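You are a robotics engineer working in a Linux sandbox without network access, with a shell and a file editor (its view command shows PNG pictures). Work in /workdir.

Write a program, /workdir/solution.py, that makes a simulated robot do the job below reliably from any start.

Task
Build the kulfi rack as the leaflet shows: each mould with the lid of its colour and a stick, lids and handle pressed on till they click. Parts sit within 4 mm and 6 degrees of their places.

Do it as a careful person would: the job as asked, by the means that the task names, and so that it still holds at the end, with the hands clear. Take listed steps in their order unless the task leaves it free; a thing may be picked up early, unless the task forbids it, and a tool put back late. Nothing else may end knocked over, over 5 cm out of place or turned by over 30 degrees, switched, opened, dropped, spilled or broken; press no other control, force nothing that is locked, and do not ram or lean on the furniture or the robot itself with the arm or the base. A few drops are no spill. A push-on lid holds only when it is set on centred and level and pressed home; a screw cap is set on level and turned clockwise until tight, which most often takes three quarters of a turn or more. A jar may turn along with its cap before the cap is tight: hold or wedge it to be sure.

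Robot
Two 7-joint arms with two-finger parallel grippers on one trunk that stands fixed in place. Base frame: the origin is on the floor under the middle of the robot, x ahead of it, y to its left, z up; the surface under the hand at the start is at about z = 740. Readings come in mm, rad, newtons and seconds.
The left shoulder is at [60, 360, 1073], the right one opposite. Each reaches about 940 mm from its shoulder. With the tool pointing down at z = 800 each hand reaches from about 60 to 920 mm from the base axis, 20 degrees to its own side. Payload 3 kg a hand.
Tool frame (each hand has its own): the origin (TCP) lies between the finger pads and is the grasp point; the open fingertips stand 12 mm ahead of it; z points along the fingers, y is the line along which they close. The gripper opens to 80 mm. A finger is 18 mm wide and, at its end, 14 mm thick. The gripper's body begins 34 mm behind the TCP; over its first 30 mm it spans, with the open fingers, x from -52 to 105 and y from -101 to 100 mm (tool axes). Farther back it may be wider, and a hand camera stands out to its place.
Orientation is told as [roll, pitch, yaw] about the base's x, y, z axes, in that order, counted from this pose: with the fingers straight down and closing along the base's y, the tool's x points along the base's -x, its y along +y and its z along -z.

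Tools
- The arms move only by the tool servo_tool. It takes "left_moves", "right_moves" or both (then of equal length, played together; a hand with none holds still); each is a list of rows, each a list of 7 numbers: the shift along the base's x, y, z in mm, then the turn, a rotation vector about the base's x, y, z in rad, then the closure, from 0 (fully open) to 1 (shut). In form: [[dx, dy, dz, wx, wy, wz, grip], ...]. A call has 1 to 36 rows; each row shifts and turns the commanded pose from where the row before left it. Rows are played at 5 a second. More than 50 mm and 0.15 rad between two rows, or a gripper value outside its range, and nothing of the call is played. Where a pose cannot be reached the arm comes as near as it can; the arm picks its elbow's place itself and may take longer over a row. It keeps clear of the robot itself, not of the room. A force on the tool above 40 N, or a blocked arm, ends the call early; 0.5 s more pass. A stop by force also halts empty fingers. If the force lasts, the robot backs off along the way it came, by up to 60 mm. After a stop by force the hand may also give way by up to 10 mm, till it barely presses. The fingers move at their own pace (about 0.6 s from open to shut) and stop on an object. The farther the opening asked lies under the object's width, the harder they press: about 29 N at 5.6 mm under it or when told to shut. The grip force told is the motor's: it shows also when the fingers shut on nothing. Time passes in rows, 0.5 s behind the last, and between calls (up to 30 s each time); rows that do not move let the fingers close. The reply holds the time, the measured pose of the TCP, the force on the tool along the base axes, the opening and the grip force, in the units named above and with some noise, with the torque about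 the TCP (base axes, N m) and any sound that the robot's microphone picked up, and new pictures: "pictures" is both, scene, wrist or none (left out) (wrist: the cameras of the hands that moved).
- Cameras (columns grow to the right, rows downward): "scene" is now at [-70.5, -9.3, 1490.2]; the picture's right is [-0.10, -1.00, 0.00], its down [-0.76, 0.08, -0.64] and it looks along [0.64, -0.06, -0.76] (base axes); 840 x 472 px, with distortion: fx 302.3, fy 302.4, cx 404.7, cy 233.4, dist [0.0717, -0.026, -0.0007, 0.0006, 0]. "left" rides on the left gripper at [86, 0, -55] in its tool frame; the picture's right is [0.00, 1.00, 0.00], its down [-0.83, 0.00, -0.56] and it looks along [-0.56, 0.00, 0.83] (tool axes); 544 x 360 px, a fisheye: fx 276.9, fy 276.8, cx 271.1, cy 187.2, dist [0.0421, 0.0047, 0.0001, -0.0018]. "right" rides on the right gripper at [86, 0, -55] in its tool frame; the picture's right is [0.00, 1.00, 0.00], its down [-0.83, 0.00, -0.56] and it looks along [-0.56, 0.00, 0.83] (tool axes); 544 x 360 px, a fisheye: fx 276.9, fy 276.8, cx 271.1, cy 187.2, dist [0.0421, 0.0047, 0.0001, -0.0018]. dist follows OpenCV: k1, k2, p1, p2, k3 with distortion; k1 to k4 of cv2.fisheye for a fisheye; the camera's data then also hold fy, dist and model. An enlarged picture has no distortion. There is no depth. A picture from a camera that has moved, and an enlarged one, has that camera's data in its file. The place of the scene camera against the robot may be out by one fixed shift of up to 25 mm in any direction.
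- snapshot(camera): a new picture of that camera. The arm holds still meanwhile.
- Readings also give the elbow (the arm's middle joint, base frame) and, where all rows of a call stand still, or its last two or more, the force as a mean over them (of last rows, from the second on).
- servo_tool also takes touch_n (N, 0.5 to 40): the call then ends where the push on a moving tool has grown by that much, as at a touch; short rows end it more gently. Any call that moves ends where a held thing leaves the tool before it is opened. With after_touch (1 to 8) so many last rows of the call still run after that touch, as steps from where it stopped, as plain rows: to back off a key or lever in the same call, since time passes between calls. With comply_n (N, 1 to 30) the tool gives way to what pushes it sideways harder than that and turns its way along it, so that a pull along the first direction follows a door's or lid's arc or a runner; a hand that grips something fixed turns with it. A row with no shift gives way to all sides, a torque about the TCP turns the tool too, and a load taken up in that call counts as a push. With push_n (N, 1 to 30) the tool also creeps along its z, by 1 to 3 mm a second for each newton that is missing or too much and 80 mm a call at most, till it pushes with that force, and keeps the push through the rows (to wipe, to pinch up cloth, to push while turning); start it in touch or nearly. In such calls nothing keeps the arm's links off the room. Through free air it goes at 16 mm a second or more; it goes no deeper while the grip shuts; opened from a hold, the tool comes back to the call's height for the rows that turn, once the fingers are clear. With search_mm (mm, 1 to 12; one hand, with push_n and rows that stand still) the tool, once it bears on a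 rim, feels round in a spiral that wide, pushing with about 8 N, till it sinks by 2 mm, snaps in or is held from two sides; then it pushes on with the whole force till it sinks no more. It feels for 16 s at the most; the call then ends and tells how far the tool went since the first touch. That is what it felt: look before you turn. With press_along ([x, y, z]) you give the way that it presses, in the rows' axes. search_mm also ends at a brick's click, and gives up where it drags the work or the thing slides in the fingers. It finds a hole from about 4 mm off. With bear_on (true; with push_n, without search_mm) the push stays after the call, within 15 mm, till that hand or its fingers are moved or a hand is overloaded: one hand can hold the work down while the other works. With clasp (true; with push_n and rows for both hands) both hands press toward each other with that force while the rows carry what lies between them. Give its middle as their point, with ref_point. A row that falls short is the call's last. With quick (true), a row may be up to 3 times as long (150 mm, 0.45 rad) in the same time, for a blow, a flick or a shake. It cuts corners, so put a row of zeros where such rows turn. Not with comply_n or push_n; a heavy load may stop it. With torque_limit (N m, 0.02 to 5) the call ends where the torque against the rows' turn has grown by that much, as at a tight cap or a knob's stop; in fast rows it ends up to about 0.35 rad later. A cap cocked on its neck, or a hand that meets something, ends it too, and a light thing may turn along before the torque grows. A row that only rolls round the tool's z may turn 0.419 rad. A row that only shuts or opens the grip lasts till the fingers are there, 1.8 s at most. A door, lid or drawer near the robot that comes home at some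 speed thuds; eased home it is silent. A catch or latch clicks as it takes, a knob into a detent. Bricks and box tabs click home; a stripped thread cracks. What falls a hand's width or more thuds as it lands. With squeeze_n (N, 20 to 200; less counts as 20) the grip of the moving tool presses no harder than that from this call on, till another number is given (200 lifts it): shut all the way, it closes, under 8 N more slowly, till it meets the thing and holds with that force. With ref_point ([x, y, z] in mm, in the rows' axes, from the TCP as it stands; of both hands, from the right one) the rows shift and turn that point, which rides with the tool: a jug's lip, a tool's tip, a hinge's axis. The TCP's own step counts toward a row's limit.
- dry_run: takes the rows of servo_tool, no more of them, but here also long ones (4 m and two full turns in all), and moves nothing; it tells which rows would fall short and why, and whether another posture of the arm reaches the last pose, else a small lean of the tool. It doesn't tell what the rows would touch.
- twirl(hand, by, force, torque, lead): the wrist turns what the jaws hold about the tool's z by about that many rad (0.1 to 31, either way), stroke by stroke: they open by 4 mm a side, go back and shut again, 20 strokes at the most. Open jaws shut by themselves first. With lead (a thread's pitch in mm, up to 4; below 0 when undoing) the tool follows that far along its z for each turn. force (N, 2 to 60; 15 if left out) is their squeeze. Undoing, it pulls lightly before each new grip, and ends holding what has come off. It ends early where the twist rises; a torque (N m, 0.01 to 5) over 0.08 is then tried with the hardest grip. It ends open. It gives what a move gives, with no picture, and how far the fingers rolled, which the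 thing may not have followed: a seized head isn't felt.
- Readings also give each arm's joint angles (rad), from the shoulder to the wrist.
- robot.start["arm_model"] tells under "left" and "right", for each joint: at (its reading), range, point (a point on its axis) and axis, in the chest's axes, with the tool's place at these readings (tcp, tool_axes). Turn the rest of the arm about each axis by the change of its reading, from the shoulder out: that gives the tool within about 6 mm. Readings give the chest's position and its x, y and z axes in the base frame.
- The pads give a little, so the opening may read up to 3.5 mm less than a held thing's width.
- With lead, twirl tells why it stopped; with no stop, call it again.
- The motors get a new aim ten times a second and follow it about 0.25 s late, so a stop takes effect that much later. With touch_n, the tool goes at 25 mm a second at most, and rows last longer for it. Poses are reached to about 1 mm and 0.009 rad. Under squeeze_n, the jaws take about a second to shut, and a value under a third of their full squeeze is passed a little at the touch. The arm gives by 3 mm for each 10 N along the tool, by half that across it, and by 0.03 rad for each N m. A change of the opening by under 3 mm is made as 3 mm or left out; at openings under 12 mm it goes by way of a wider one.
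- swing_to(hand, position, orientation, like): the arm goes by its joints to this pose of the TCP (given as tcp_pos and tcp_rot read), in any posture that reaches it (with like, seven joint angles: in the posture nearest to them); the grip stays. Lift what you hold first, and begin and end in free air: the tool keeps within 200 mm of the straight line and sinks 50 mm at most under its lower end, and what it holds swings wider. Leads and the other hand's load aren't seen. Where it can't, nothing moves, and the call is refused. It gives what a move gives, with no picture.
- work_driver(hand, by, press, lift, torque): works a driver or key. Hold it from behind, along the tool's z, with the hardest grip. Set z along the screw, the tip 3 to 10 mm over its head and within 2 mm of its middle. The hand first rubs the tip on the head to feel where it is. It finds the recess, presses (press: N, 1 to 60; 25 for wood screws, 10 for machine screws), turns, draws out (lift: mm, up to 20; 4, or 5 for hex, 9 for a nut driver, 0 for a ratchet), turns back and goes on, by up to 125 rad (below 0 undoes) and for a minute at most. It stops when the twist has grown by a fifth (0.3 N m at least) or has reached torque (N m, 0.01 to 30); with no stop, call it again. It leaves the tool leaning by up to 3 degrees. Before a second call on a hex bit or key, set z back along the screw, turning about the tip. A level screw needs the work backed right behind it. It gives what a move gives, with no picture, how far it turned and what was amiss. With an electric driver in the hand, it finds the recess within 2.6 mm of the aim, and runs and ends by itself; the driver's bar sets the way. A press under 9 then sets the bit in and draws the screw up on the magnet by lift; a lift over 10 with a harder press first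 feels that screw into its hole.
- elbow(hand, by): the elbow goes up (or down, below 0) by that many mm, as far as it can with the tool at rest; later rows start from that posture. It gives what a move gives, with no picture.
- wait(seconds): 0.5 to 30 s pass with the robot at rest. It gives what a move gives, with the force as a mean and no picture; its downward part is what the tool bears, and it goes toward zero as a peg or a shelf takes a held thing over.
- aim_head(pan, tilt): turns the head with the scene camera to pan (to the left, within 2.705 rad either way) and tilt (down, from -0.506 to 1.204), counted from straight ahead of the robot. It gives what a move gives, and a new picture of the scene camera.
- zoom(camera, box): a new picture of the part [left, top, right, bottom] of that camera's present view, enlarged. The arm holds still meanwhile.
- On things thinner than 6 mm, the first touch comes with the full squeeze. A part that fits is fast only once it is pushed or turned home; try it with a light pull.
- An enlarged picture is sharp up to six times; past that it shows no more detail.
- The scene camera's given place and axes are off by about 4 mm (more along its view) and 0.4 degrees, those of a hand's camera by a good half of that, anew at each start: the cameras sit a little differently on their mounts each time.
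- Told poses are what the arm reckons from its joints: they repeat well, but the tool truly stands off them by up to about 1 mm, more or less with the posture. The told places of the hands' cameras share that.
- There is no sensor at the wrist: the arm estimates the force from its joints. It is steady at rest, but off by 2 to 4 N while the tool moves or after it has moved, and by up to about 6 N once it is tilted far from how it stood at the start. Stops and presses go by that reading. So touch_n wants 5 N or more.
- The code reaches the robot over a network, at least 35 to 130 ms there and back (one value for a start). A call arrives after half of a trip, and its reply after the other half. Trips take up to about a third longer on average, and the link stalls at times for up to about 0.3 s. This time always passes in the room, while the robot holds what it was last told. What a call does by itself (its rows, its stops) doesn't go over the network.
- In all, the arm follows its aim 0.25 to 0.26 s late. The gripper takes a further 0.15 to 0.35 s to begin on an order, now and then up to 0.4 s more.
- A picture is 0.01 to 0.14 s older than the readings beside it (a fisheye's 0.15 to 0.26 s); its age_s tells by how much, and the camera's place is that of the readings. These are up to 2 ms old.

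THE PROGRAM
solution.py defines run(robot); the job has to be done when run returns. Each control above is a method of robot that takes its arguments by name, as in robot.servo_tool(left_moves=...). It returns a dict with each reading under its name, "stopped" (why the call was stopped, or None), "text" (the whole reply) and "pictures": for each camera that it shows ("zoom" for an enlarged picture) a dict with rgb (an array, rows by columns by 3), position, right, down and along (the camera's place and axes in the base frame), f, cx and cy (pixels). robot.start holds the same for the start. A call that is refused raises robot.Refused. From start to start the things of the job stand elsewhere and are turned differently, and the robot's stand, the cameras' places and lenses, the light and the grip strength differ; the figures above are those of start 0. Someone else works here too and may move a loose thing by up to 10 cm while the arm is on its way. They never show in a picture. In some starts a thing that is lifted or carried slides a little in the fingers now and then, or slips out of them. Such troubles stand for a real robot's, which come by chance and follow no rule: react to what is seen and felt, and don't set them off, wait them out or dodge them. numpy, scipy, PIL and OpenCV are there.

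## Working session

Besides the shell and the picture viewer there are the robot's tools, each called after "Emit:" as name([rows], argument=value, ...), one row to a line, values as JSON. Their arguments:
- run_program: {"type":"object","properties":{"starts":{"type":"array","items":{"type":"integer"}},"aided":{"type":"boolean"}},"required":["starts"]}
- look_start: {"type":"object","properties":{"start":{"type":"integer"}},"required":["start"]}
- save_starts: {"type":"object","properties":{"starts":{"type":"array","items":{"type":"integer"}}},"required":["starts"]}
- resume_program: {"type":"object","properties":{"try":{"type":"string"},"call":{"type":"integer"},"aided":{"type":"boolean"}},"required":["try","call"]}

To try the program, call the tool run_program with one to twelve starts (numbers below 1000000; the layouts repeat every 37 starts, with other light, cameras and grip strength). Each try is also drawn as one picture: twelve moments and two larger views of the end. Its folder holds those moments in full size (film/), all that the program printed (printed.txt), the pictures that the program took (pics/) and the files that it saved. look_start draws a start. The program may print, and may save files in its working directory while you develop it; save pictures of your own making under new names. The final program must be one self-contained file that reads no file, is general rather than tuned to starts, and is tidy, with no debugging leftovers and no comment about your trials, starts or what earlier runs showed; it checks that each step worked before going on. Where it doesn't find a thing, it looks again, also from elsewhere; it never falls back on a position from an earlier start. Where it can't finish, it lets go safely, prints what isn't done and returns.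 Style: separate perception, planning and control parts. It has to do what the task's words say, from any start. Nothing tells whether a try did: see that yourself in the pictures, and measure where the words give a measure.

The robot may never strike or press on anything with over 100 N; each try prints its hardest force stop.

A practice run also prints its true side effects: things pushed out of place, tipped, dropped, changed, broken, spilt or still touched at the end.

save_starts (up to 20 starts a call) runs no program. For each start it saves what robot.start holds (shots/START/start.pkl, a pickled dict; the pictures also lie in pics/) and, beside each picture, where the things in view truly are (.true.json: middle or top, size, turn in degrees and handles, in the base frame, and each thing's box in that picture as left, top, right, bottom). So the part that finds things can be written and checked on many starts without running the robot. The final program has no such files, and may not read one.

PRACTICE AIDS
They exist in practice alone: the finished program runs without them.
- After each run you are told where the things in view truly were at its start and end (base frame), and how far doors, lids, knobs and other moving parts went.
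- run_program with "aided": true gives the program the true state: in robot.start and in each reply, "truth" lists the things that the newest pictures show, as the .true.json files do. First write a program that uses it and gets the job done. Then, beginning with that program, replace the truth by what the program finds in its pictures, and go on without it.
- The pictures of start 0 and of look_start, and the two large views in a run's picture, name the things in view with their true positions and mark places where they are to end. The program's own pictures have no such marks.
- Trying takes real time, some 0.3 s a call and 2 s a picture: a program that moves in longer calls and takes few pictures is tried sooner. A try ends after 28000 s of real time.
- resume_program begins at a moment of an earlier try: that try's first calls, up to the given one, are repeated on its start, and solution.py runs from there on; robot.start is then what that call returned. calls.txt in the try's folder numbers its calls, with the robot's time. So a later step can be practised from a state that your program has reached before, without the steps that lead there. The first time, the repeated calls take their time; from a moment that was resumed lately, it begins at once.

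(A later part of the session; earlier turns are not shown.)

Emit:
run_program(starts=[147,148,149,150,151,152,153,154,155,156,157,158])

```text
start 147: the program ran to its end; ended at 895 s after 431 calls; force stops 0; side effects: none; picture: runs/042_start147/film.png
truly, at the start (base frame, mm): kulfi rack base middle [662.0, 16.0, 753.0], turned -138.0 degrees; rack post middle [570.0, -176.0, 782.0], turned -136.0 degrees; rack post middle [518.0, -226.0, 782.0], turned -136.0 degrees; holed deck middle [601.0, 160.0, 762.0], turned -136.0 degrees; orange kulfi mould middle [798.0, 304.0, 782.0], turned -121.0 degrees; bamboo stick middle [611.0, -192.0, 810.0], turned -136.0 degrees; green kulfi mould middle [921.0, 213.0, 782.0], turned -61.0 degrees; bamboo stick middle [585.0, -217.0, 810.0], turned -136.0 degrees; pink kulfi mould middle [809.0, 29.0, 782.0], turned -121.0 degrees; bamboo stick middle [559.0, -242.0, 810.0], turned -136.0 degrees; purple kulfi mould middle [862.0, 103.0, 782.0], turned -107.0 degrees; bamboo stick middle [533.0, -267.0, 810.0], turned -136.0 degrees; orange mould lid middle [482.0, -97.0, 749.0], turned -15.0 degrees; green mould lid middle [393.0, -49.0, 749.0], turned -145.0 degrees; pink mould lid middle [629.0, -276.0, 749.0], turned 91.0 degrees; purple mould lid middle [399.0, -155.0, 749.0], turned -40.0 degrees
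truly, at the end (base frame, mm): kulfi rack base middle [662.0, 16.0, 753.0], turned -138.0 degrees; rack post middle [753.0, 96.0, 784.0], turned 177.0 degrees; rack post middle [570.0, -65.0, 784.0], turned -138.0 degrees; holed deck middle [662.0, 15.0, 800.0], turned 41.0 degrees; orange kulfi mould middle [722.0, 68.0, 792.0], turned -107.0 degrees; bamboo stick middle [602.0, -37.0, 817.0], turned -137.0 degrees; green kulfi mould middle [683.0, 33.0, 792.0], turned 14.0 degrees; bamboo stick middle [642.0, -2.0, 818.0], turned -137.0 degrees; pink kulfi mould middle [642.0, -3.0, 792.0], turned -58.0 degrees; bamboo stick middle [722.0, 68.0, 817.0], turned -131.0 degrees; purple kulfi mould middle [602.0, -37.0, 792.0], turned -63.0 degrees; bamboo stick middle [683.0, 33.0, 817.0], turned -137.0 degrees; orange mould lid middle [722.0, 68.0, 837.0], turned -15.0 degrees; green mould lid middle [683.0, 33.0, 837.0], turned -148.0 degrees; pink mould lid middle [642.0, -3.0, 837.0], turned 66.0 degrees; purple mould lid middle [602.0, -37.0, 837.0], turned -38.0 degrees
The rack is built.

start 148: the program ran to its end; ended at 749 s after 404 calls; force stops 0; side effects: none; picture: runs/042_start148/film.png
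truly, at the start (base frame, mm): kulfi rack base middle [643.0, -99.0, 753.0], turned -135.0 degrees; rack post middle [553.0, -315.0, 782.0], turned -142.0 degrees; rack post middle [497.0, -360.0, 782.0], turned -142.0 degrees; holed deck middle [517.0, 25.0, 762.0], turned -135.0 degrees; orange kulfi mould middle [815.0, 12.0, 782.0], turned 180.0 degrees; bamboo stick middle [592.0, -336.0, 810.0], turned -142.0 degrees; green kulfi mould middle [726.0, 112.0, 782.0], turned -127.0 degrees; bamboo stick middle [564.0, -358.0, 810.0], turned -142.0 degrees; pink kulfi mould middle [823.0, 127.0, 782.0], turned -154.0 degrees; bamboo stick middle [536.0, -380.0, 810.0], turned -142.0 degrees; purple kulfi mould middle [753.0, 233.0, 782.0], turned 120.0 degrees; bamboo stick middle [507.0, -403.0, 810.0], turned -142.0 degrees; orange mould lid middle [361.0, -203.0, 749.0], turned -171.0 degrees; green mould lid middle [386.0, -112.0, 749.0], turned -136.0 degrees; pink mould lid middle [448.0, -296.0, 749.0], turned 147.0 degrees; purple mould lid middle [484.0, -215.0, 749.0], turned -67.0 degrees
truly, at the end (base frame, mm): kulfi rack base middle [644.0, -99.0, 753.0], turned -135.0 degrees; rack post middle [558.0, -185.0, 784.0], turned -111.0 degrees; rack post middle [730.0, -13.0, 784.0], turned -59.0 degrees; holed deck middle [644.0, -100.0, 800.0], turned 45.0 degrees; orange kulfi mould middle [701.0, -43.0, 792.0], turned -174.0 degrees; bamboo stick middle [664.0, -81.0, 817.0], turned -135.0 degrees; green kulfi mould middle [664.0, -81.0, 792.0], turned -84.0 degrees; bamboo stick middle [701.0, -43.0, 817.0], turned -135.0 degrees; pink kulfi mould middle [625.0, -118.0, 792.0], turned -127.0 degrees; bamboo stick middle [625.0, -118.0,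 817.0], turned -135.0 degrees; purple kulfi mould middle [588.0, -156.0, 792.0], turned 80.0 degrees; bamboo stick middle [587.0, -156.0, 817.0], turned -143.0 degrees; orange mould lid middle [701.0, -43.0, 837.0], turned -172.0 degrees; green mould lid middle [664.0, -81.0, 837.0], turned -133.0 degrees; pink mould lid middle [625.0, -118.0, 837.0], turned 145.0 degrees; purple mould lid middle [588.0, -156.0, 837.0], turned -49.0 degrees
The rack is built.

start 149: the program ran to its end; ended at 854 s after 425 calls; force stops 0; side effects: none; picture: runs/042_start149/film.png
truly, at the start (base frame, mm): kulfi rack base middle [661.0, 16.0, 753.0], turned -135.0 degrees; rack post middle [538.0, -168.0, 782.0], turned -137.0 degrees; rack post middle [485.0, -217.0, 782.0], turned -137.0 degrees; holed deck middle [585.0, 150.0, 762.0], turned -138.0 degrees; orange kulfi mould middle [840.0, 70.0, 782.0], turned 27.0 degrees; bamboo stick middle [578.0, -185.0, 810.0], turned -137.0 degrees; green kulfi mould middle [823.0, 281.0, 782.0], turned 6.0 degrees; bamboo stick middle [552.0, -209.0, 810.0], turned -137.0 degrees; pink kulfi mould middle [777.0, 182.0, 782.0], turned 166.0 degrees; bamboo stick middle [526.0, -234.0, 810.0], turned -137.0 degrees; purple kulfi mould middle [733.0, -50.0, 782.0], turned -41.0 degrees; bamboo stick middle [500.0, -259.0, 810.0], turned -137.0 degrees; orange mould lid middle [476.0, -101.0, 749.0], turned 129.0 degrees; green mould lid middle [580.0, -303.0, 749.0], turned -81.0 degrees; pink mould lid middle [379.0, -108.0, 749.0], turned -61.0 degrees; purple mould lid middle [452.0, -12.0, 749.0], turned -142.0 degrees
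truly, at the end (base frame, mm): kulfi rack base middle [661.0, 16.0, 753.0], turned -135.0 degrees; rack post middle [748.0, 102.0, 784.0], turned -67.0 degrees; rack post middle [574.0, -69.0, 784.0], turned -134.0 degrees; holed deck middle [660.0, 17.0, 800.0], turned 45.0 degrees; orange kulfi mould middle [719.0, 74.0, 792.0], turned 113.0 degrees; bamboo stick middle [601.0, -40.0, 817.0], turned -136.0 degrees; green kulfi mould middle [678.0, 36.0, 792.0], turned 49.0 degrees; bamboo stick middle [641.0, -3.0, 817.0], turned -137.0 degrees; pink kulfi mould middle [641.0, -3.0, 792.0], turned -146.0 degrees; bamboo stick middle [719.0, 74.0, 817.0], turned -136.0 degrees; purple kulfi mould middle [601.0, -40.0, 792.0], turned -52.0 degrees; bamboo stick middle [679.0, 36.0, 817.0], turned -133.0 degrees; orange mould lid middle [719.0, 74.0, 837.0], turned 132.0 degrees; green mould lid middle [678.0, 36.0, 837.0], turned -108.0 degrees; pink mould lid middle [641.0, -3.0, 837.0], turned -69.0 degrees; purple mould lid middle [601.0, -40.0, 837.0], turned -139.0 degrees
The rack is built.

start 150: the program ran to its end; ended at 1554 s after 375 calls; force stops 0; side effects: none; picture: runs/042_start150/film.png
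truly, at the start (base frame, mm): kulfi rack base middle [702.0, 68.0, 753.0], turned -136.0 degrees; rack post middle [638.0, -142.0, 782.0], turned -148.0 degrees; rack post middle [577.0, -181.0, 782.0], turned -148.0 degrees; holed deck middle [586.0, 162.0, 762.0], turned -135.0 degrees; orange kulfi mould middle [816.0, 249.0, 782.0], turned -162.0 degrees; bamboo stick middle [674.0, -167.0, 810.0], turned -148.0 degrees; green kulfi mould middle [867.0, 310.0, 782.0], turned -9.0 degrees; bamboo stick middle [644.0, -186.0, 810.0], turned -148.0 degrees; pink kulfi mould middle [754.0, 314.0, 782.0], turned 54.0 degrees; bamboo stick middle [614.0, -205.0, 810.0], turned -148.0 degrees; purple kulfi mould middle [872.0, 203.0, 782.0], turned 14.0 degrees; bamboo stick middle [583.0, -224.0, 810.0], turned -148.0 degrees; orange mould lid middle [412.0, -72.0, 749.0], turned 168.0 degrees; green mould lid middle [487.0, -15.0, 749.0], turned -89.0 degrees; pink mould lid middle [485.0, -137.0, 749.0], turned -103.0 degrees; purple mould lid middle [555.0, -74.0, 749.0], turned -134.0 degrees
truly, at the end (base frame, mm): kulfi rack base middle [702.0, 68.0, 753.0], turned -136.0 degrees; rack post middle [790.0, 152.0, 784.0], turned -91.0 degrees; rack post middle [786.0, 48.0, 749.0], turned 80.0 degrees; holed deck middle [586.0, 162.0, 762.0], turned -135.0 degrees; orange kulfi mould middle [816.0, 249.0, 782.0], turned -162.0 degrees; bamboo stick middle [675.0, -169.0, 810.0], turned -148.0 degrees; green kulfi mould middle [867.0, 310.0, 782.0], turned -9.0 degrees; bamboo stick middle [643.0, -190.0, 810.0], turned -142.0 degrees; pink kulfi mould middle [754.0, 314.0, 782.0], turned 54.0 degrees; bamboo stick middle [612.0, -207.0, 810.0], turned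 -149.0 degrees; purple kulfi mould middle [872.0, 203.0, 782.0], turned 14.0 degrees; bamboo stick middle [583.0, -226.0, 810.0], turned -148.0 degrees; orange mould lid middle [412.0, -72.0, 749.0], turned 168.0 degrees; green mould lid middle [487.0, -15.0, 749.0], turned -89.0 degrees; pink mould lid middle [485.0, -137.0, 749.0], turned -103.0 degrees; purple mould lid middle [555.0, -74.0, 749.0], turned -134.0 degrees
left post: the post slipped out of the fingers
right post: no part can be brought there
right post: no part can be brought there
right post: no part can be brought there
right post: no part can be brought there
right post: no part can be brought there
right post: no part can be brought there
right post: no part can be brought there
right post: no part can be brought there
right post: no part can be brought there
Giving up: the next step can't be done
Not done: right post, deck, orange mould, green mould, pink mould, purple mould, orange lid, green lid, pink lid, purple lid, orange stick, green stick, pink stick, purple stick, handle

start 151: the program ran to its end; ended at 799 s after 412 calls; force stops 0; side effects: none; picture: runs/042_start151/film.png
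truly, at the start (base frame, mm): kulfi rack base middle [640.0, -87.0, 753.0], turned -129.0 degrees; rack post middle [471.0, -239.0, 782.0], turned -104.0 degrees; rack post middle [454.0, -309.0, 782.0], turned -104.0 degrees; holed deck middle [535.0, 9.0, 762.0], turned -135.0 degrees; orange kulfi mould middle [705.0, 120.0, 782.0], turned -86.0 degrees; bamboo stick middle [515.0, -231.0, 810.0], turned -104.0 degrees; green kulfi mould middle [783.0, 154.0, 782.0], turned -23.0 degrees; bamboo stick middle [506.0, -266.0, 810.0], turned -104.0 degrees; pink kulfi mould middle [813.0, 69.0, 782.0], turned 132.0 degrees; bamboo stick middle [497.0, -301.0, 810.0], turned -104.0 degrees; purple kulfi mould middle [675.0, 187.0, 782.0], turned 128.0 degrees; bamboo stick middle [489.0, -336.0, 810.0], turned -104.0 degrees; orange mould lid middle [302.0, -194.0, 749.0], turned -6.0 degrees; green mould lid middle [383.0, -221.0, 749.0], turned -45.0 degrees; pink mould lid middle [548.0, -390.0, 749.0], turned 71.0 degrees; purple mould lid middle [402.0, -131.0, 749.0], turned 16.0 degrees
truly, at the end (base frame, mm): kulfi rack base middle [640.0, -87.0, 753.0], turned -129.0 degrees; rack post middle [718.0, 7.0, 784.0], turned 28.0 degrees; rack post middle [562.0, -182.0, 784.0], turned 89.0 degrees; holed deck middle [640.0, -87.0, 800.0], turned 50.0 degrees; orange kulfi mould middle [692.0, -25.0, 792.0], turned -59.0 degrees; bamboo stick middle [692.0, -25.0, 817.0], turned -108.0 degrees; green kulfi mould middle [656.0, -66.0, 792.0], turned 31.0 degrees; bamboo stick middle [622.0, -108.0, 817.0], turned -104.0 degrees; pink kulfi mould middle [622.0, -108.0, 792.0], turned -145.0 degrees; bamboo stick middle [656.0, -66.0, 817.0], turned -104.0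 degrees; purple kulfi mould middle [588.0, -150.0, 792.0], turned 97.0 degrees; bamboo stick middle [588.0, -150.0, 817.0], turned -106.0 degrees; orange mould lid middle [692.0, -25.0, 837.0], turned -2.0 degrees; green mould lid middle [656.0, -66.0, 837.0], turned -44.0 degrees; pink mould lid middle [622.0, -108.0, 837.0], turned 95.0 degrees; purple mould lid middle [588.0, -150.0, 837.0], turned 15.0 degrees
The rack is built.

start 152: the program ran to its end; ended at 798 s after 417 calls; force stops 0; side effects: none; picture: runs/042_start152/film.png
truly, at the start (base frame, mm): kulfi rack base middle [692.0, -148.0, 753.0], turned -129.0 degrees; rack post middle [517.0, -279.0, 782.0], turned -129.0 degrees; rack post middle [471.0, -335.0, 782.0], turned -129.0 degrees; holed deck middle [557.0, -46.0, 762.0], turned -123.0 degrees; orange kulfi mould middle [717.0, 85.0, 782.0], turned 68.0 degrees; bamboo stick middle [559.0, -291.0, 810.0], turned -129.0 degrees; green kulfi mould middle [740.0, 238.0, 782.0], turned -166.0 degrees; bamboo stick middle [536.0, -319.0, 810.0], turned -129.0 degrees; pink kulfi mould middle [801.0, 192.0, 782.0], turned -15.0 degrees; bamboo stick middle [513.0, -347.0, 810.0], turned -129.0 degrees; purple kulfi mould middle [890.0, 79.0, 782.0], turned -150.0 degrees; bamboo stick middle [491.0, -374.0, 810.0], turned -129.0 degrees; orange mould lid middle [747.0, -359.0, 749.0], turned -79.0 degrees; green mould lid middle [595.0, -424.0, 749.0], turned 162.0 degrees; pink mould lid middle [374.0, -311.0, 749.0], turned -49.0 degrees; purple mould lid middle [446.0, -196.0, 749.0], turned 52.0 degrees
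truly, at the end (base frame, mm): kulfi rack base middle [692.0, -148.0, 753.0], turned -129.0 degrees; rack post middle [770.0, -53.0, 784.0], turned -33.0 degrees; rack post middle [615.0, -242.0, 784.0], turned 80.0 degrees; holed deck middle [693.0, -148.0, 800.0], turned 51.0 degrees; orange kulfi mould middle [744.0, -85.0, 792.0], turned 66.0 degrees; bamboo stick middle [710.0, -128.0, 817.0], turned -128.0 degrees; green kulfi mould middle [710.0, -128.0, 792.0], turned -155.0 degrees; bamboo stick middle [745.0, -85.0, 817.0], turned -129.0 degrees; pink kulfi mould middle [675.0, -170.0, 792.0], turned -15.0 degrees; bamboo stick middle [675.0, -170.0, 817.0], turned -129.0 degrees; purple kulfi mould middle [642.0, -211.0, 792.0], turned -128.0 degrees; bamboo stick middle [643.0, -211.0, 817.0], turned -133.0 degrees; orange mould lid middle [744.0, -85.0, 837.0], turned -73.0 degrees; green mould lid middle [710.0, -128.0, 837.0], turned 123.0 degrees; pink mould lid middle [675.0, -170.0, 837.0], turned -40.0 degrees; purple mould lid middle [642.0, -211.0, 837.0], turned 54.0 degrees
The rack is built.

start 153: the program ran to its end; ended at 780 s after 412 calls; force stops 0; side effects: none; picture: runs/042_start153/film.png
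truly, at the start (base frame, mm): kulfi rack base middle [590.0, 39.0, 753.0], turned -101.0 degrees; rack post middle [610.0, -167.0, 782.0], turned -90.0 degrees; rack post middle [610.0, -239.0, 782.0], turned -90.0 degrees; holed deck middle [420.0, 25.0, 762.0], turned -100.0 degrees; orange kulfi mould middle [545.0, 275.0, 782.0], turned -52.0 degrees; bamboo stick middle [650.0, -149.0, 810.0], turned -90.0 degrees; green kulfi mould middle [651.0, 323.0, 782.0], turned 30.0 degrees; bamboo stick middle [650.0, -185.0, 810.0], turned -90.0 degrees; pink kulfi mould middle [444.0, 277.0, 782.0], turned 163.0 degrees; bamboo stick middle [650.0, -221.0, 810.0], turned -90.0 degrees; purple kulfi mould middle [568.0, 365.0, 782.0], turned 117.0 degrees; bamboo stick middle [650.0, -257.0, 810.0], turned -90.0 degrees; orange mould lid middle [403.0, -259.0, 749.0], turned -142.0 degrees; green mould lid middle [425.0, -186.0, 749.0], turned -95.0 degrees; pink mould lid middle [509.0, -259.0, 749.0], turned 146.0 degrees; purple mould lid middle [534.0, -182.0, 749.0], turned 18.0 degrees
truly, at the end (base frame, mm): kulfi rack base middle [590.0, 37.0, 753.0], turned -101.0 degrees; rack post middle [567.0, -83.0, 784.0], turned 26.0 degrees; rack post middle [613.0, 157.0, 784.0], turned -32.0 degrees; holed deck middle [589.0, 37.0, 800.0], turned 79.0 degrees; orange kulfi mould middle [604.0, 116.0, 792.0], turned -61.0 degrees; bamboo stick middle [575.0, -44.0, 817.0], turned -83.0 degrees; green kulfi mould middle [593.0, 63.0, 792.0], turned 19.0 degrees; bamboo stick middle [585.0, 10.0, 817.0], turned -80.0 degrees; pink kulfi mould middle [585.0, 10.0, 792.0], turned 163.0 degrees; bamboo stick middle [593.0, 63.0, 817.0], turned -80.0 degrees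; purple kulfi mould middle [575.0, -43.0, 792.0], turned 100.0 degrees; bamboo stick middle [604.0, 116.0, 817.0], turned -95.0 degrees; orange mould lid middle [604.0, 116.0, 837.0], turned -127.0 degrees; green mould lid middle [593.0, 63.0, 837.0], turned -90.0 degrees; pink mould lid middle [585.0, 10.0, 837.0], turned 146.0 degrees; purple mould lid middle [575.0, -43.0, 837.0], turned 18.0 degrees
The rack is built.

start 154: the program ran to its end; ended at 785 s after 415 calls; force stops 0; side effects: none; picture: runs/042_start154/film.png
truly, at the start (base frame, mm): kulfi rack base middle [612.0, -49.0, 753.0], turned -131.0 degrees; rack post middle [477.0, -225.0, 782.0], turned -129.0 degrees; rack post middle [432.0, -280.0, 782.0], turned -129.0 degrees; holed deck middle [505.0, 57.0, 762.0], turned -131.0 degrees; orange kulfi mould middle [616.0, -179.0, 782.0], turned -55.0 degrees; bamboo stick middle [520.0, -236.0, 810.0], turned -129.0 degrees; green kulfi mould middle [924.0, 88.0, 782.0], turned 15.0 degrees; bamboo stick middle [497.0, -264.0, 810.0], turned -129.0 degrees; pink kulfi mould middle [765.0, 214.0, 782.0], turned 75.0 degrees; bamboo stick middle [474.0, -292.0, 810.0], turned -129.0 degrees; purple kulfi mould middle [683.0, 161.0, 782.0], turned 9.0 degrees; bamboo stick middle [451.0, -320.0, 810.0], turned -129.0 degrees; orange mould lid middle [319.0, -183.0, 749.0], turned 79.0 degrees; green mould lid middle [355.0, -105.0, 749.0], turned -67.0 degrees; pink mould lid middle [439.0, -157.0, 749.0], turned 26.0 degrees; purple mould lid middle [591.0, -350.0, 749.0], turned -60.0 degrees
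truly, at the end (base frame, mm): kulfi rack base middle [612.0, -49.0, 753.0], turned -131.0 degrees; rack post middle [692.0, 43.0, 784.0], turned 11.0 degrees; rack post middle [533.0, -142.0, 784.0], turned -100.0 degrees; holed deck middle [612.0, -49.0, 800.0], turned 49.0 degrees; orange kulfi mould middle [665.0, 11.0, 792.0], turned -43.0 degrees; bamboo stick middle [596.0, -69.0, 817.0], turned -125.0 degrees; green kulfi mould middle [630.0, -30.0, 792.0], turned 104.0 degrees; bamboo stick middle [630.0, -30.0, 817.0], turned -125.0 degrees; pink kulfi mould middle [596.0, -69.0, 792.0], turned 49.0 degrees; bamboo stick middle [665.0, 12.0, 817.0], turned -124.0 degrees; purple kulfi mould middle [559.0, -110.0, 792.0], turned 7.0 degrees; bamboo stick middle [559.0, -110.0, 817.0], turned -131.0 degrees; orange mould lid middle [665.0, 11.0, 837.0], turned 80.0 degrees; green mould lid middle [630.0, -30.0, 837.0], turned -71.0 degrees; pink mould lid middle [596.0, -69.0, 837.0], turned 32.0 degrees; purple mould lid middle [559.0, -110.0, 837.0], turned -88.0 degrees
The rack is built.

start 155: the program ran to its end; ended at 826 s after 419 calls; force stops 0; side effects: none; picture: runs/042_start155/film.png
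truly, at the start (base frame, mm): kulfi rack base middle [654.0, -75.0, 753.0], turned -140.0 degrees; rack post middle [615.0, -314.0, 782.0], turned -128.0 degrees; rack post middle [570.0, -371.0, 782.0], turned -128.0 degrees; holed deck middle [540.0, 3.0, 762.0], turned -135.0 degrees; orange kulfi mould middle [658.0, 170.0, 782.0], turned 38.0 degrees; bamboo stick middle [657.0, -325.0, 810.0], turned -128.0 degrees; green kulfi mould middle [802.0, 170.0, 782.0], turned -34.0 degrees; bamboo stick middle [635.0, -353.0, 810.0], turned -128.0 degrees; pink kulfi mould middle [749.0, 123.0, 782.0], turned -70.0 degrees; bamboo stick middle [613.0, -382.0, 810.0], turned -128.0 degrees; purple kulfi mould middle [799.0, 45.0, 782.0], turned -46.0 degrees; bamboo stick middle [591.0, -410.0, 810.0], turned -128.0 degrees; orange mould lid middle [334.0, -208.0, 749.0], turned -162.0 degrees; green mould lid middle [384.0, -122.0, 749.0], turned 56.0 degrees; pink mould lid middle [495.0, -299.0, 749.0], turned -16.0 degrees; purple mould lid middle [481.0, -195.0, 749.0], turned -130.0 degrees
truly, at the end (base frame, mm): kulfi rack base middle [654.0, -75.0, 753.0], turned -140.0 degrees; rack post middle [560.0, -153.0, 784.0], turned -6.0 degrees; rack post middle [748.0, 3.0, 784.0], turned -11.0 degrees; holed deck middle [654.0, -76.0, 800.0], turned 40.0 degrees; orange kulfi mould middle [715.0, -23.0, 792.0], turned 18.0 degrees; bamboo stick middle [633.0, -93.0, 817.0], turned -132.0 degrees; green kulfi mould middle [674.0, -59.0, 792.0], turned 54.0 degrees; bamboo stick middle [674.0, -60.0, 817.0], turned -132.0 degrees; pink kulfi mould middle [634.0, -94.0, 792.0], turned 13.0 degrees; bamboo stick middle [715.0, -23.0, 817.0], turned -133.0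 degrees; purple kulfi mould middle [590.0, -128.0, 792.0], turned 27.0 degrees; bamboo stick middle [590.0, -129.0, 817.0], turned -127.0 degrees; orange mould lid middle [715.0, -23.0, 837.0], turned -171.0 degrees; green mould lid middle [674.0, -59.0, 837.0], turned 58.0 degrees; pink mould lid middle [634.0, -94.0, 837.0], turned -16.0 degrees; purple mould lid middle [590.0, -128.0, 837.0], turned -131.0 degrees
The rack is built.

start 156: the program ran to its end; ended at 779 s after 402 calls; force stops 0; side effects: none; picture: runs/042_start156/film.png
truly, at the start (base frame, mm): kulfi rack base middle [650.0, -83.0, 753.0], turned -132.0 degrees; rack post middle [525.0, -267.0, 782.0], turned -135.0 degrees; rack post middle [474.0, -318.0, 782.0], turned -135.0 degrees; holed deck middle [560.0, 27.0, 762.0], turned -134.0 degrees; orange kulfi mould middle [712.0, 148.0, 782.0], turned -174.0 degrees; bamboo stick middle [566.0, -282.0, 810.0], turned -135.0 degrees; green kulfi mould middle [765.0, 60.0, 782.0], turned -44.0 degrees; bamboo stick middle [541.0, -308.0, 810.0], turned -135.0 degrees; pink kulfi mould middle [810.0, 196.0, 782.0], turned -61.0 degrees; bamboo stick middle [515.0, -333.0, 810.0], turned -135.0 degrees; purple kulfi mould middle [864.0, 107.0, 782.0], turned -69.0 degrees; bamboo stick middle [490.0, -359.0, 810.0], turned -135.0 degrees; orange mould lid middle [391.0, -282.0, 749.0], turned -105.0 degrees; green mould lid middle [350.0, -164.0, 749.0], turned -33.0 degrees; pink mould lid middle [586.0, -436.0, 749.0], turned -73.0 degrees; purple mould lid middle [452.0, -175.0, 749.0], turned 175.0 degrees
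truly, at the end (base frame, mm): kulfi rack base middle [650.0, -83.0, 753.0], turned -132.0 degrees; rack post middle [732.0, 7.0, 784.0], turned 24.0 degrees; rack post middle [568.0, -173.0, 784.0], turned -132.0 degrees; holed deck middle [650.0, -83.0, 800.0], turned 48.0 degrees; orange kulfi mould middle [704.0, -24.0, 792.0], turned 177.0 degrees; bamboo stick middle [668.0, -62.0, 817.0], turned -127.0 degrees; green kulfi mould middle [668.0, -62.0, 792.0], turned 38.0 degrees; bamboo stick middle [704.0, -24.0, 817.0], turned -126.0 degrees; pink kulfi mould middle [630.0, -104.0, 792.0], turned 18.0 degrees; bamboo stick middle [596.0, -144.0, 817.0], turned -133.0 degrees; purple kulfi mould middle [596.0, -144.0, 792.0], turned 1.0 degrees; bamboo stick middle [630.0, -104.0, 817.0], turned -132.0 degrees; orange mould lid middle [704.0, -24.0, 837.0], turned -103.0 degrees; green mould lid middle [668.0, -62.0, 837.0], turned -33.0 degrees; pink mould lid middle [630.0, -104.0, 837.0], turned -91.0 degrees; purple mould lid middle [596.0, -144.0, 837.0], turned 171.0 degrees
The rack is built.

start 157: the program ran to its end; ended at 1488 s after 662 calls; force stops 0; side effects: none; picture: runs/042_start157/film.png
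truly, at the start (base frame, mm): kulfi rack base middle [667.0, 35.0, 753.0], turned -135.0 degrees; rack post middle [546.0, -143.0, 782.0], turned -122.0 degrees; rack post middle [508.0, -204.0, 782.0], turned -122.0 degrees; holed deck middle [571.0, 134.0, 762.0], turned -136.0 degrees; orange kulfi mould middle [775.0, 216.0, 782.0], turned 131.0 degrees; bamboo stick middle [590.0, -149.0, 810.0], turned -122.0 degrees; green kulfi mould middle [769.0, 357.0, 782.0], turned 39.0 degrees; bamboo stick middle [571.0, -180.0, 810.0], turned -122.0 degrees; pink kulfi mould middle [884.0, 245.0, 782.0], turned -102.0 degrees; bamboo stick middle [552.0, -210.0, 810.0], turned -122.0 degrees; purple kulfi mould middle [684.0, -77.0, 782.0], turned -30.0 degrees; bamboo stick middle [533.0, -241.0, 810.0], turned -122.0 degrees; orange mould lid middle [354.0, -83.0, 749.0], turned -164.0 degrees; green mould lid middle [500.0, -64.0, 749.0], turned -55.0 degrees; pink mould lid middle [433.0, -110.0, 749.0], turned 149.0 degrees; purple mould lid middle [682.0, -273.0, 749.0], turned 82.0 degrees
truly, at the end (base frame, mm): kulfi rack base middle [667.0, 35.0, 753.0], turned -135.0 degrees; rack post middle [753.0, 121.0, 784.0], turned -143.0 degrees; rack post middle [581.0, -52.0, 784.0], turned 31.0 degrees; holed deck middle [666.0, 34.0, 800.0], turned 45.0 degrees; orange kulfi mould middle [724.0, 90.0, 792.0], turned 93.0 degrees; bamboo stick middle [607.0, -23.0, 817.0], turned 110.0 degrees; green kulfi mould middle [687.0, 53.0, 792.0], turned 15.0 degrees; bamboo stick middle [646.0, 15.0, 817.0], turned -113.0 degrees; pink kulfi mould middle [646.0, 15.0, 792.0], turned -97.0 degrees; bamboo stick middle [725.0, 90.0, 817.0], turned -119.0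 degrees; purple kulfi mould middle [608.0, -23.0, 792.0], turned -18.0 degrees; bamboo stick middle [686.0, 52.0, 817.0], turned -122.0 degrees; orange mould lid middle [724.0, 90.0, 837.0], turned -177.0 degrees; green mould lid middle [687.0, 53.0, 837.0], turned -57.0 degrees; pink mould lid middle [646.0, 15.0, 837.0], turned 145.0 degrees; purple mould lid middle [608.0, -23.0, 837.0], turned 78.0 degrees
pink mould: the pink mould slipped out of the fingers
pink mould: the stick slipped out of the fingers
green lid: the green lid is not where it was
The rack is built.

start 158: the program ran to its end; ended at 754 s after 411 calls; force stops 0; side effects: none; picture: runs/042_start158/film.png
truly, at the start (base frame, mm): kulfi rack base middle [635.0, -169.0, 753.0], turned -127.0 degrees; rack post middle [568.0, -382.0, 782.0], turned -129.0 degrees; rack post middle [522.0, -438.0, 782.0], turned -129.0 degrees; holed deck middle [523.0, 4.0, 762.0], turned -131.0 degrees; orange kulfi mould middle [775.0, 33.0, 782.0], turned 176.0 degrees; bamboo stick middle [610.0, -394.0, 810.0], turned -129.0 degrees; green kulfi mould middle [699.0, 151.0, 782.0], turned -85.0 degrees; bamboo stick middle [587.0, -421.0, 810.0], turned -129.0 degrees; pink kulfi mould middle [800.0, 132.0, 782.0], turned 131.0 degrees; bamboo stick middle [564.0, -449.0, 810.0], turned -129.0 degrees; purple kulfi mould middle [830.0, -17.0, 782.0], turned -3.0 degrees; bamboo stick middle [542.0, -477.0, 810.0], turned -129.0 degrees; orange mould lid middle [302.0, -273.0, 749.0], turned -135.0 degrees; green mould lid middle [329.0, -175.0, 749.0], turned 10.0 degrees; pink mould lid middle [435.0, -312.0, 749.0], turned -142.0 degrees; purple mould lid middle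 [436.0, -170.0, 749.0], turned -41.0 degrees
truly, at the end (base frame, mm): kulfi rack base middle [635.0, -169.0, 753.0], turned -127.0 degrees; rack post middle [709.0, -72.0, 784.0], turned -28.0 degrees; rack post middle [561.0, -266.0, 784.0], turned -105.0 degrees; holed deck middle [634.0, -170.0, 800.0], turned -127.0 degrees; orange kulfi mould middle [683.0, -105.0, 792.0], turned -179.0 degrees; bamboo stick middle [682.0, -105.0, 817.0], turned -132.0 degrees; green kulfi mould middle [650.0, -148.0, 792.0], turned -73.0 degrees; bamboo stick middle [618.0, -192.0, 817.0], turned -129.0 degrees; pink kulfi mould middle [618.0, -192.0, 792.0], turned 72.0 degrees; bamboo stick middle [649.0, -149.0, 817.0], turned -129.0 degrees; purple kulfi mould middle [584.0, -233.0, 792.0], turned 20.0 degrees; bamboo stick middle [584.0, -234.0, 817.0], turned -125.0 degrees; orange mould lid middle [683.0, -105.0, 837.0], turned -70.0 degrees; green mould lid middle [650.0, -148.0, 837.0], turned 10.0 degrees; pink mould lid middle [618.0, -192.0, 837.0], turned -140.0 degrees; purple mould lid middle [584.0, -233.0, 837.0], turned -45.0 degrees
The rack is built.
```

View /workdir/runs/042_start150/film.png

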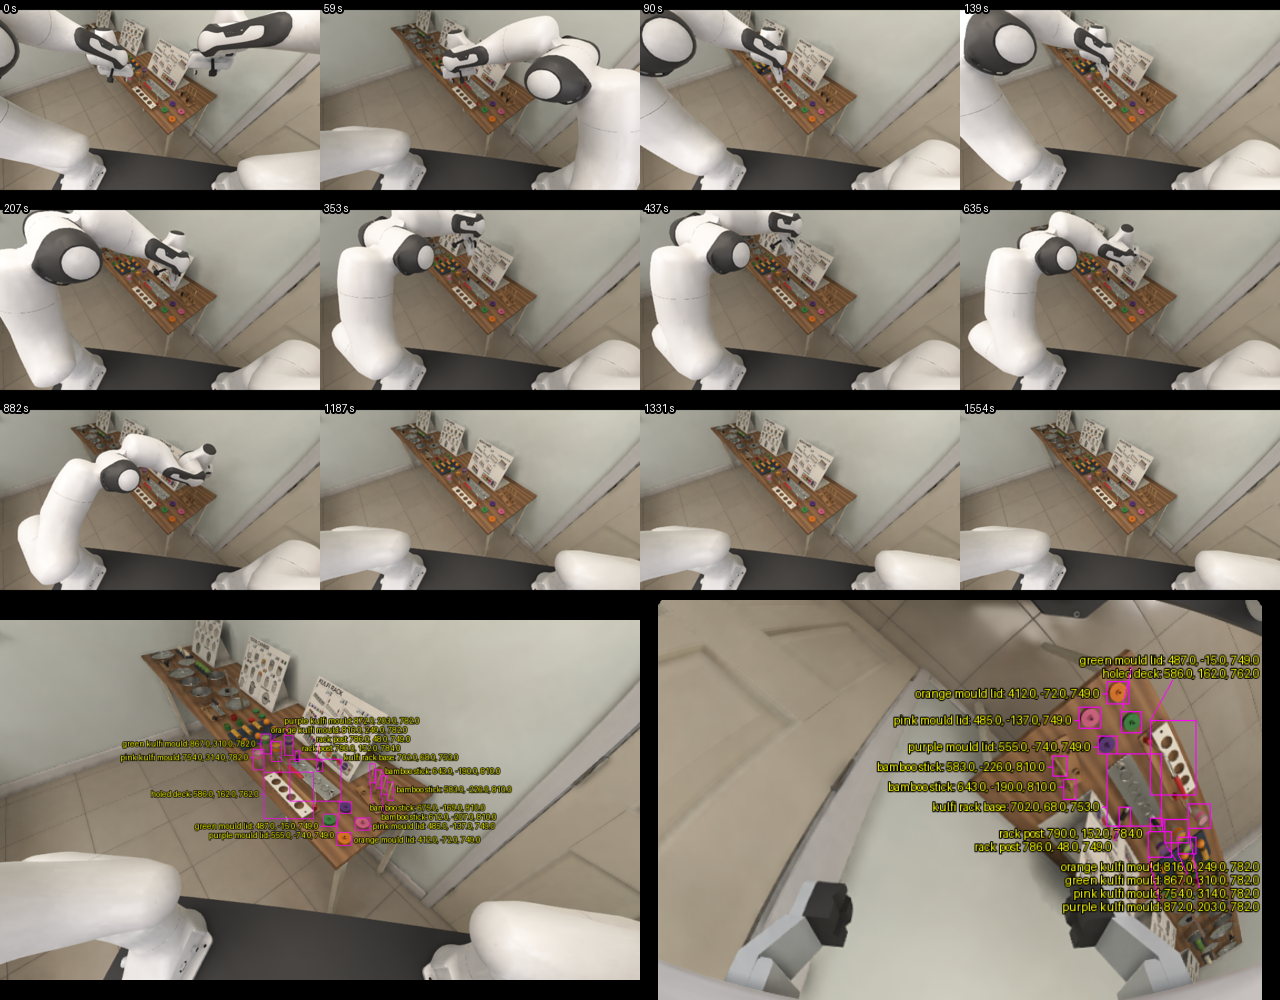

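```bash
cd /workdir; ls runs/042_start150 runs/042_start150/film; cat runs/042_start150/calls.txt | cut -c1-150 | sed -n 1,140p
```

```text
runs/042_start150:
calls.txt
film
film.png
pics
printed.txt
solution.py

runs/042_start150/film:
00_0s.png
01_59s.png
02_90s.png
03_139s.png
04_207s.png
05_353s.png
06_437s.png
07_635s.png
08_882s.png
09_1187s.png
10_1331s.png
11_1554s.png
1 2.0 s servo_tool
2 2.0 s dry_run
3 6.0 s servo_tool
4 7.3 s servo_tool
5 7.4 s dry_run
6 11.6 s servo_tool
7 12.6 s aim_head
8 15.9 s zoom
9 15.9 s zoom
10 16.0 s zoom
11 46.0 s dry_run
12 53.1 s servo_tool
13 53.1 s zoom
14 54.2 s dry_run
15 58.0 s servo_tool
16 58.1 s zoom
17 59.3 s dry_run
18 65.7 s servo_tool
19 65.7 s zoom
20 66.7 s dry_run
21 74.5 s servo_tool
22 76.0 s servo_tool
23 76.1 s zoom
24 76.9 s dry_run
25 84.3 s servo_tool
26 84.4 s dry_run
27 89.8 s servo_tool
28 89.9 s zoom
29 91.0 s dry_run
30 94.8 s servo_tool
31 94.8 s zoom
32 96.0 s dry_run
33 102.4 s servo_tool
34 102.5 s zoom
35 103.8 s dry_run
36 111.5 s servo_tool
37 113.1 s servo_tool
38 113.2 s zoom
39 114.2 s dry_run
40 120.5 s servo_tool
41 120.6 s snapshot
42 120.7 s dry_run
43 124.5 s servo_tool
44 124.5 s snapshot
45 124.7 s dry_run
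46 131.1 s servo_tool
47 131.1 s snapshot
48 133.2 s zoom
49 134.0 s dry_run
50 137.8 s servo_tool
51 137.9 s zoom
52 138.7 s zoom
53 139.3 s zoom
54 139.8 s zoom
55 140.2 s dry_run
56 143.0 s servo_tool
57 143.1 s zoom
58 143.5 s zoom
59 143.9 s zoom
60 145.3 s zoom
61 145.9 s dry_run
62 150.1 s servo_tool
63 150.1 s zoom
64 150.7 s zoom
65 156.0 s dry_run
66 161.8 s servo_tool
67 161.9 s zoom
68 163.7 s servo_tool
69 166.2 s servo_tool
70 167.2 s servo_tool
71 168.8 s servo_tool
72 170.8 s servo_tool
73 171.0 s dry_run
74 175.3 s servo_tool
75 177.9 s wait
76 178.0 s dry_run
77 182.6 s servo_tool
78 182.7 s snapshot
79 187.5 s dry_run
80 188.9 s servo_tool
81 188.9 s zoom
82 189.7 s dry_run
83 193.5 s servo_tool
84 193.5 s zoom
85 195.0 s dry_run
86 198.8 s servo_tool
87 198.8 s zoom
88 199.9 s dry_run
89 202.7 s servo_tool
90 202.7 s zoom
91 203.2 s zoom
92 203.6 s zoom
93 206.9 s dry_run
94 210.9 s servo_tool
95 211.0 s zoom
96 212.2 s servo_tool
97 214.8 s servo_tool
98 215.8 s servo_tool
99 217.3 s servo_tool
100 219.3 s servo_tool
101 219.4 s dry_run
102 224.4 s servo_tool
103 224.5 s zoom
104 226.9 s servo_tool
105 227.8 s servo_tool
106 231.5 s servo_tool
107 232.4 s servo_tool
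108 234.0 s servo_tool
109 236.0 s servo_tool
110 236.9 s servo_tool
111 237.0 s zoom
112 240.2 s dry_run
113 274.9 s servo_tool
114 277.9 s servo_tool
115 278.0 s zoom
116 279.5 s servo_tool
117 281.3 s servo_tool
118 282.2 s servo_tool
119 283.8 s servo_tool
120 285.8 s servo_tool
121 311.1 s dry_run
122 316.1 s servo_tool
123 316.2 s zoom
124 317.7 s servo_tool
125 323.1 s servo_tool
126 325.5 s servo_tool
127 326.6 s servo_tool
128 334.4 s servo_tool
129 337.2 s servo_tool
130 338.4 s servo_tool
131 340.9 s wait
132 341.1 s dry_run
133 344.8 s servo_tool
134 352.6 s servo_tool
135 354.9 s servo_tool
136 355.0 s snapshot
137 358.7 s dry_run
138 360.6 s servo_tool
139 360.7 s zoom
140 361.2 s dry_run
```

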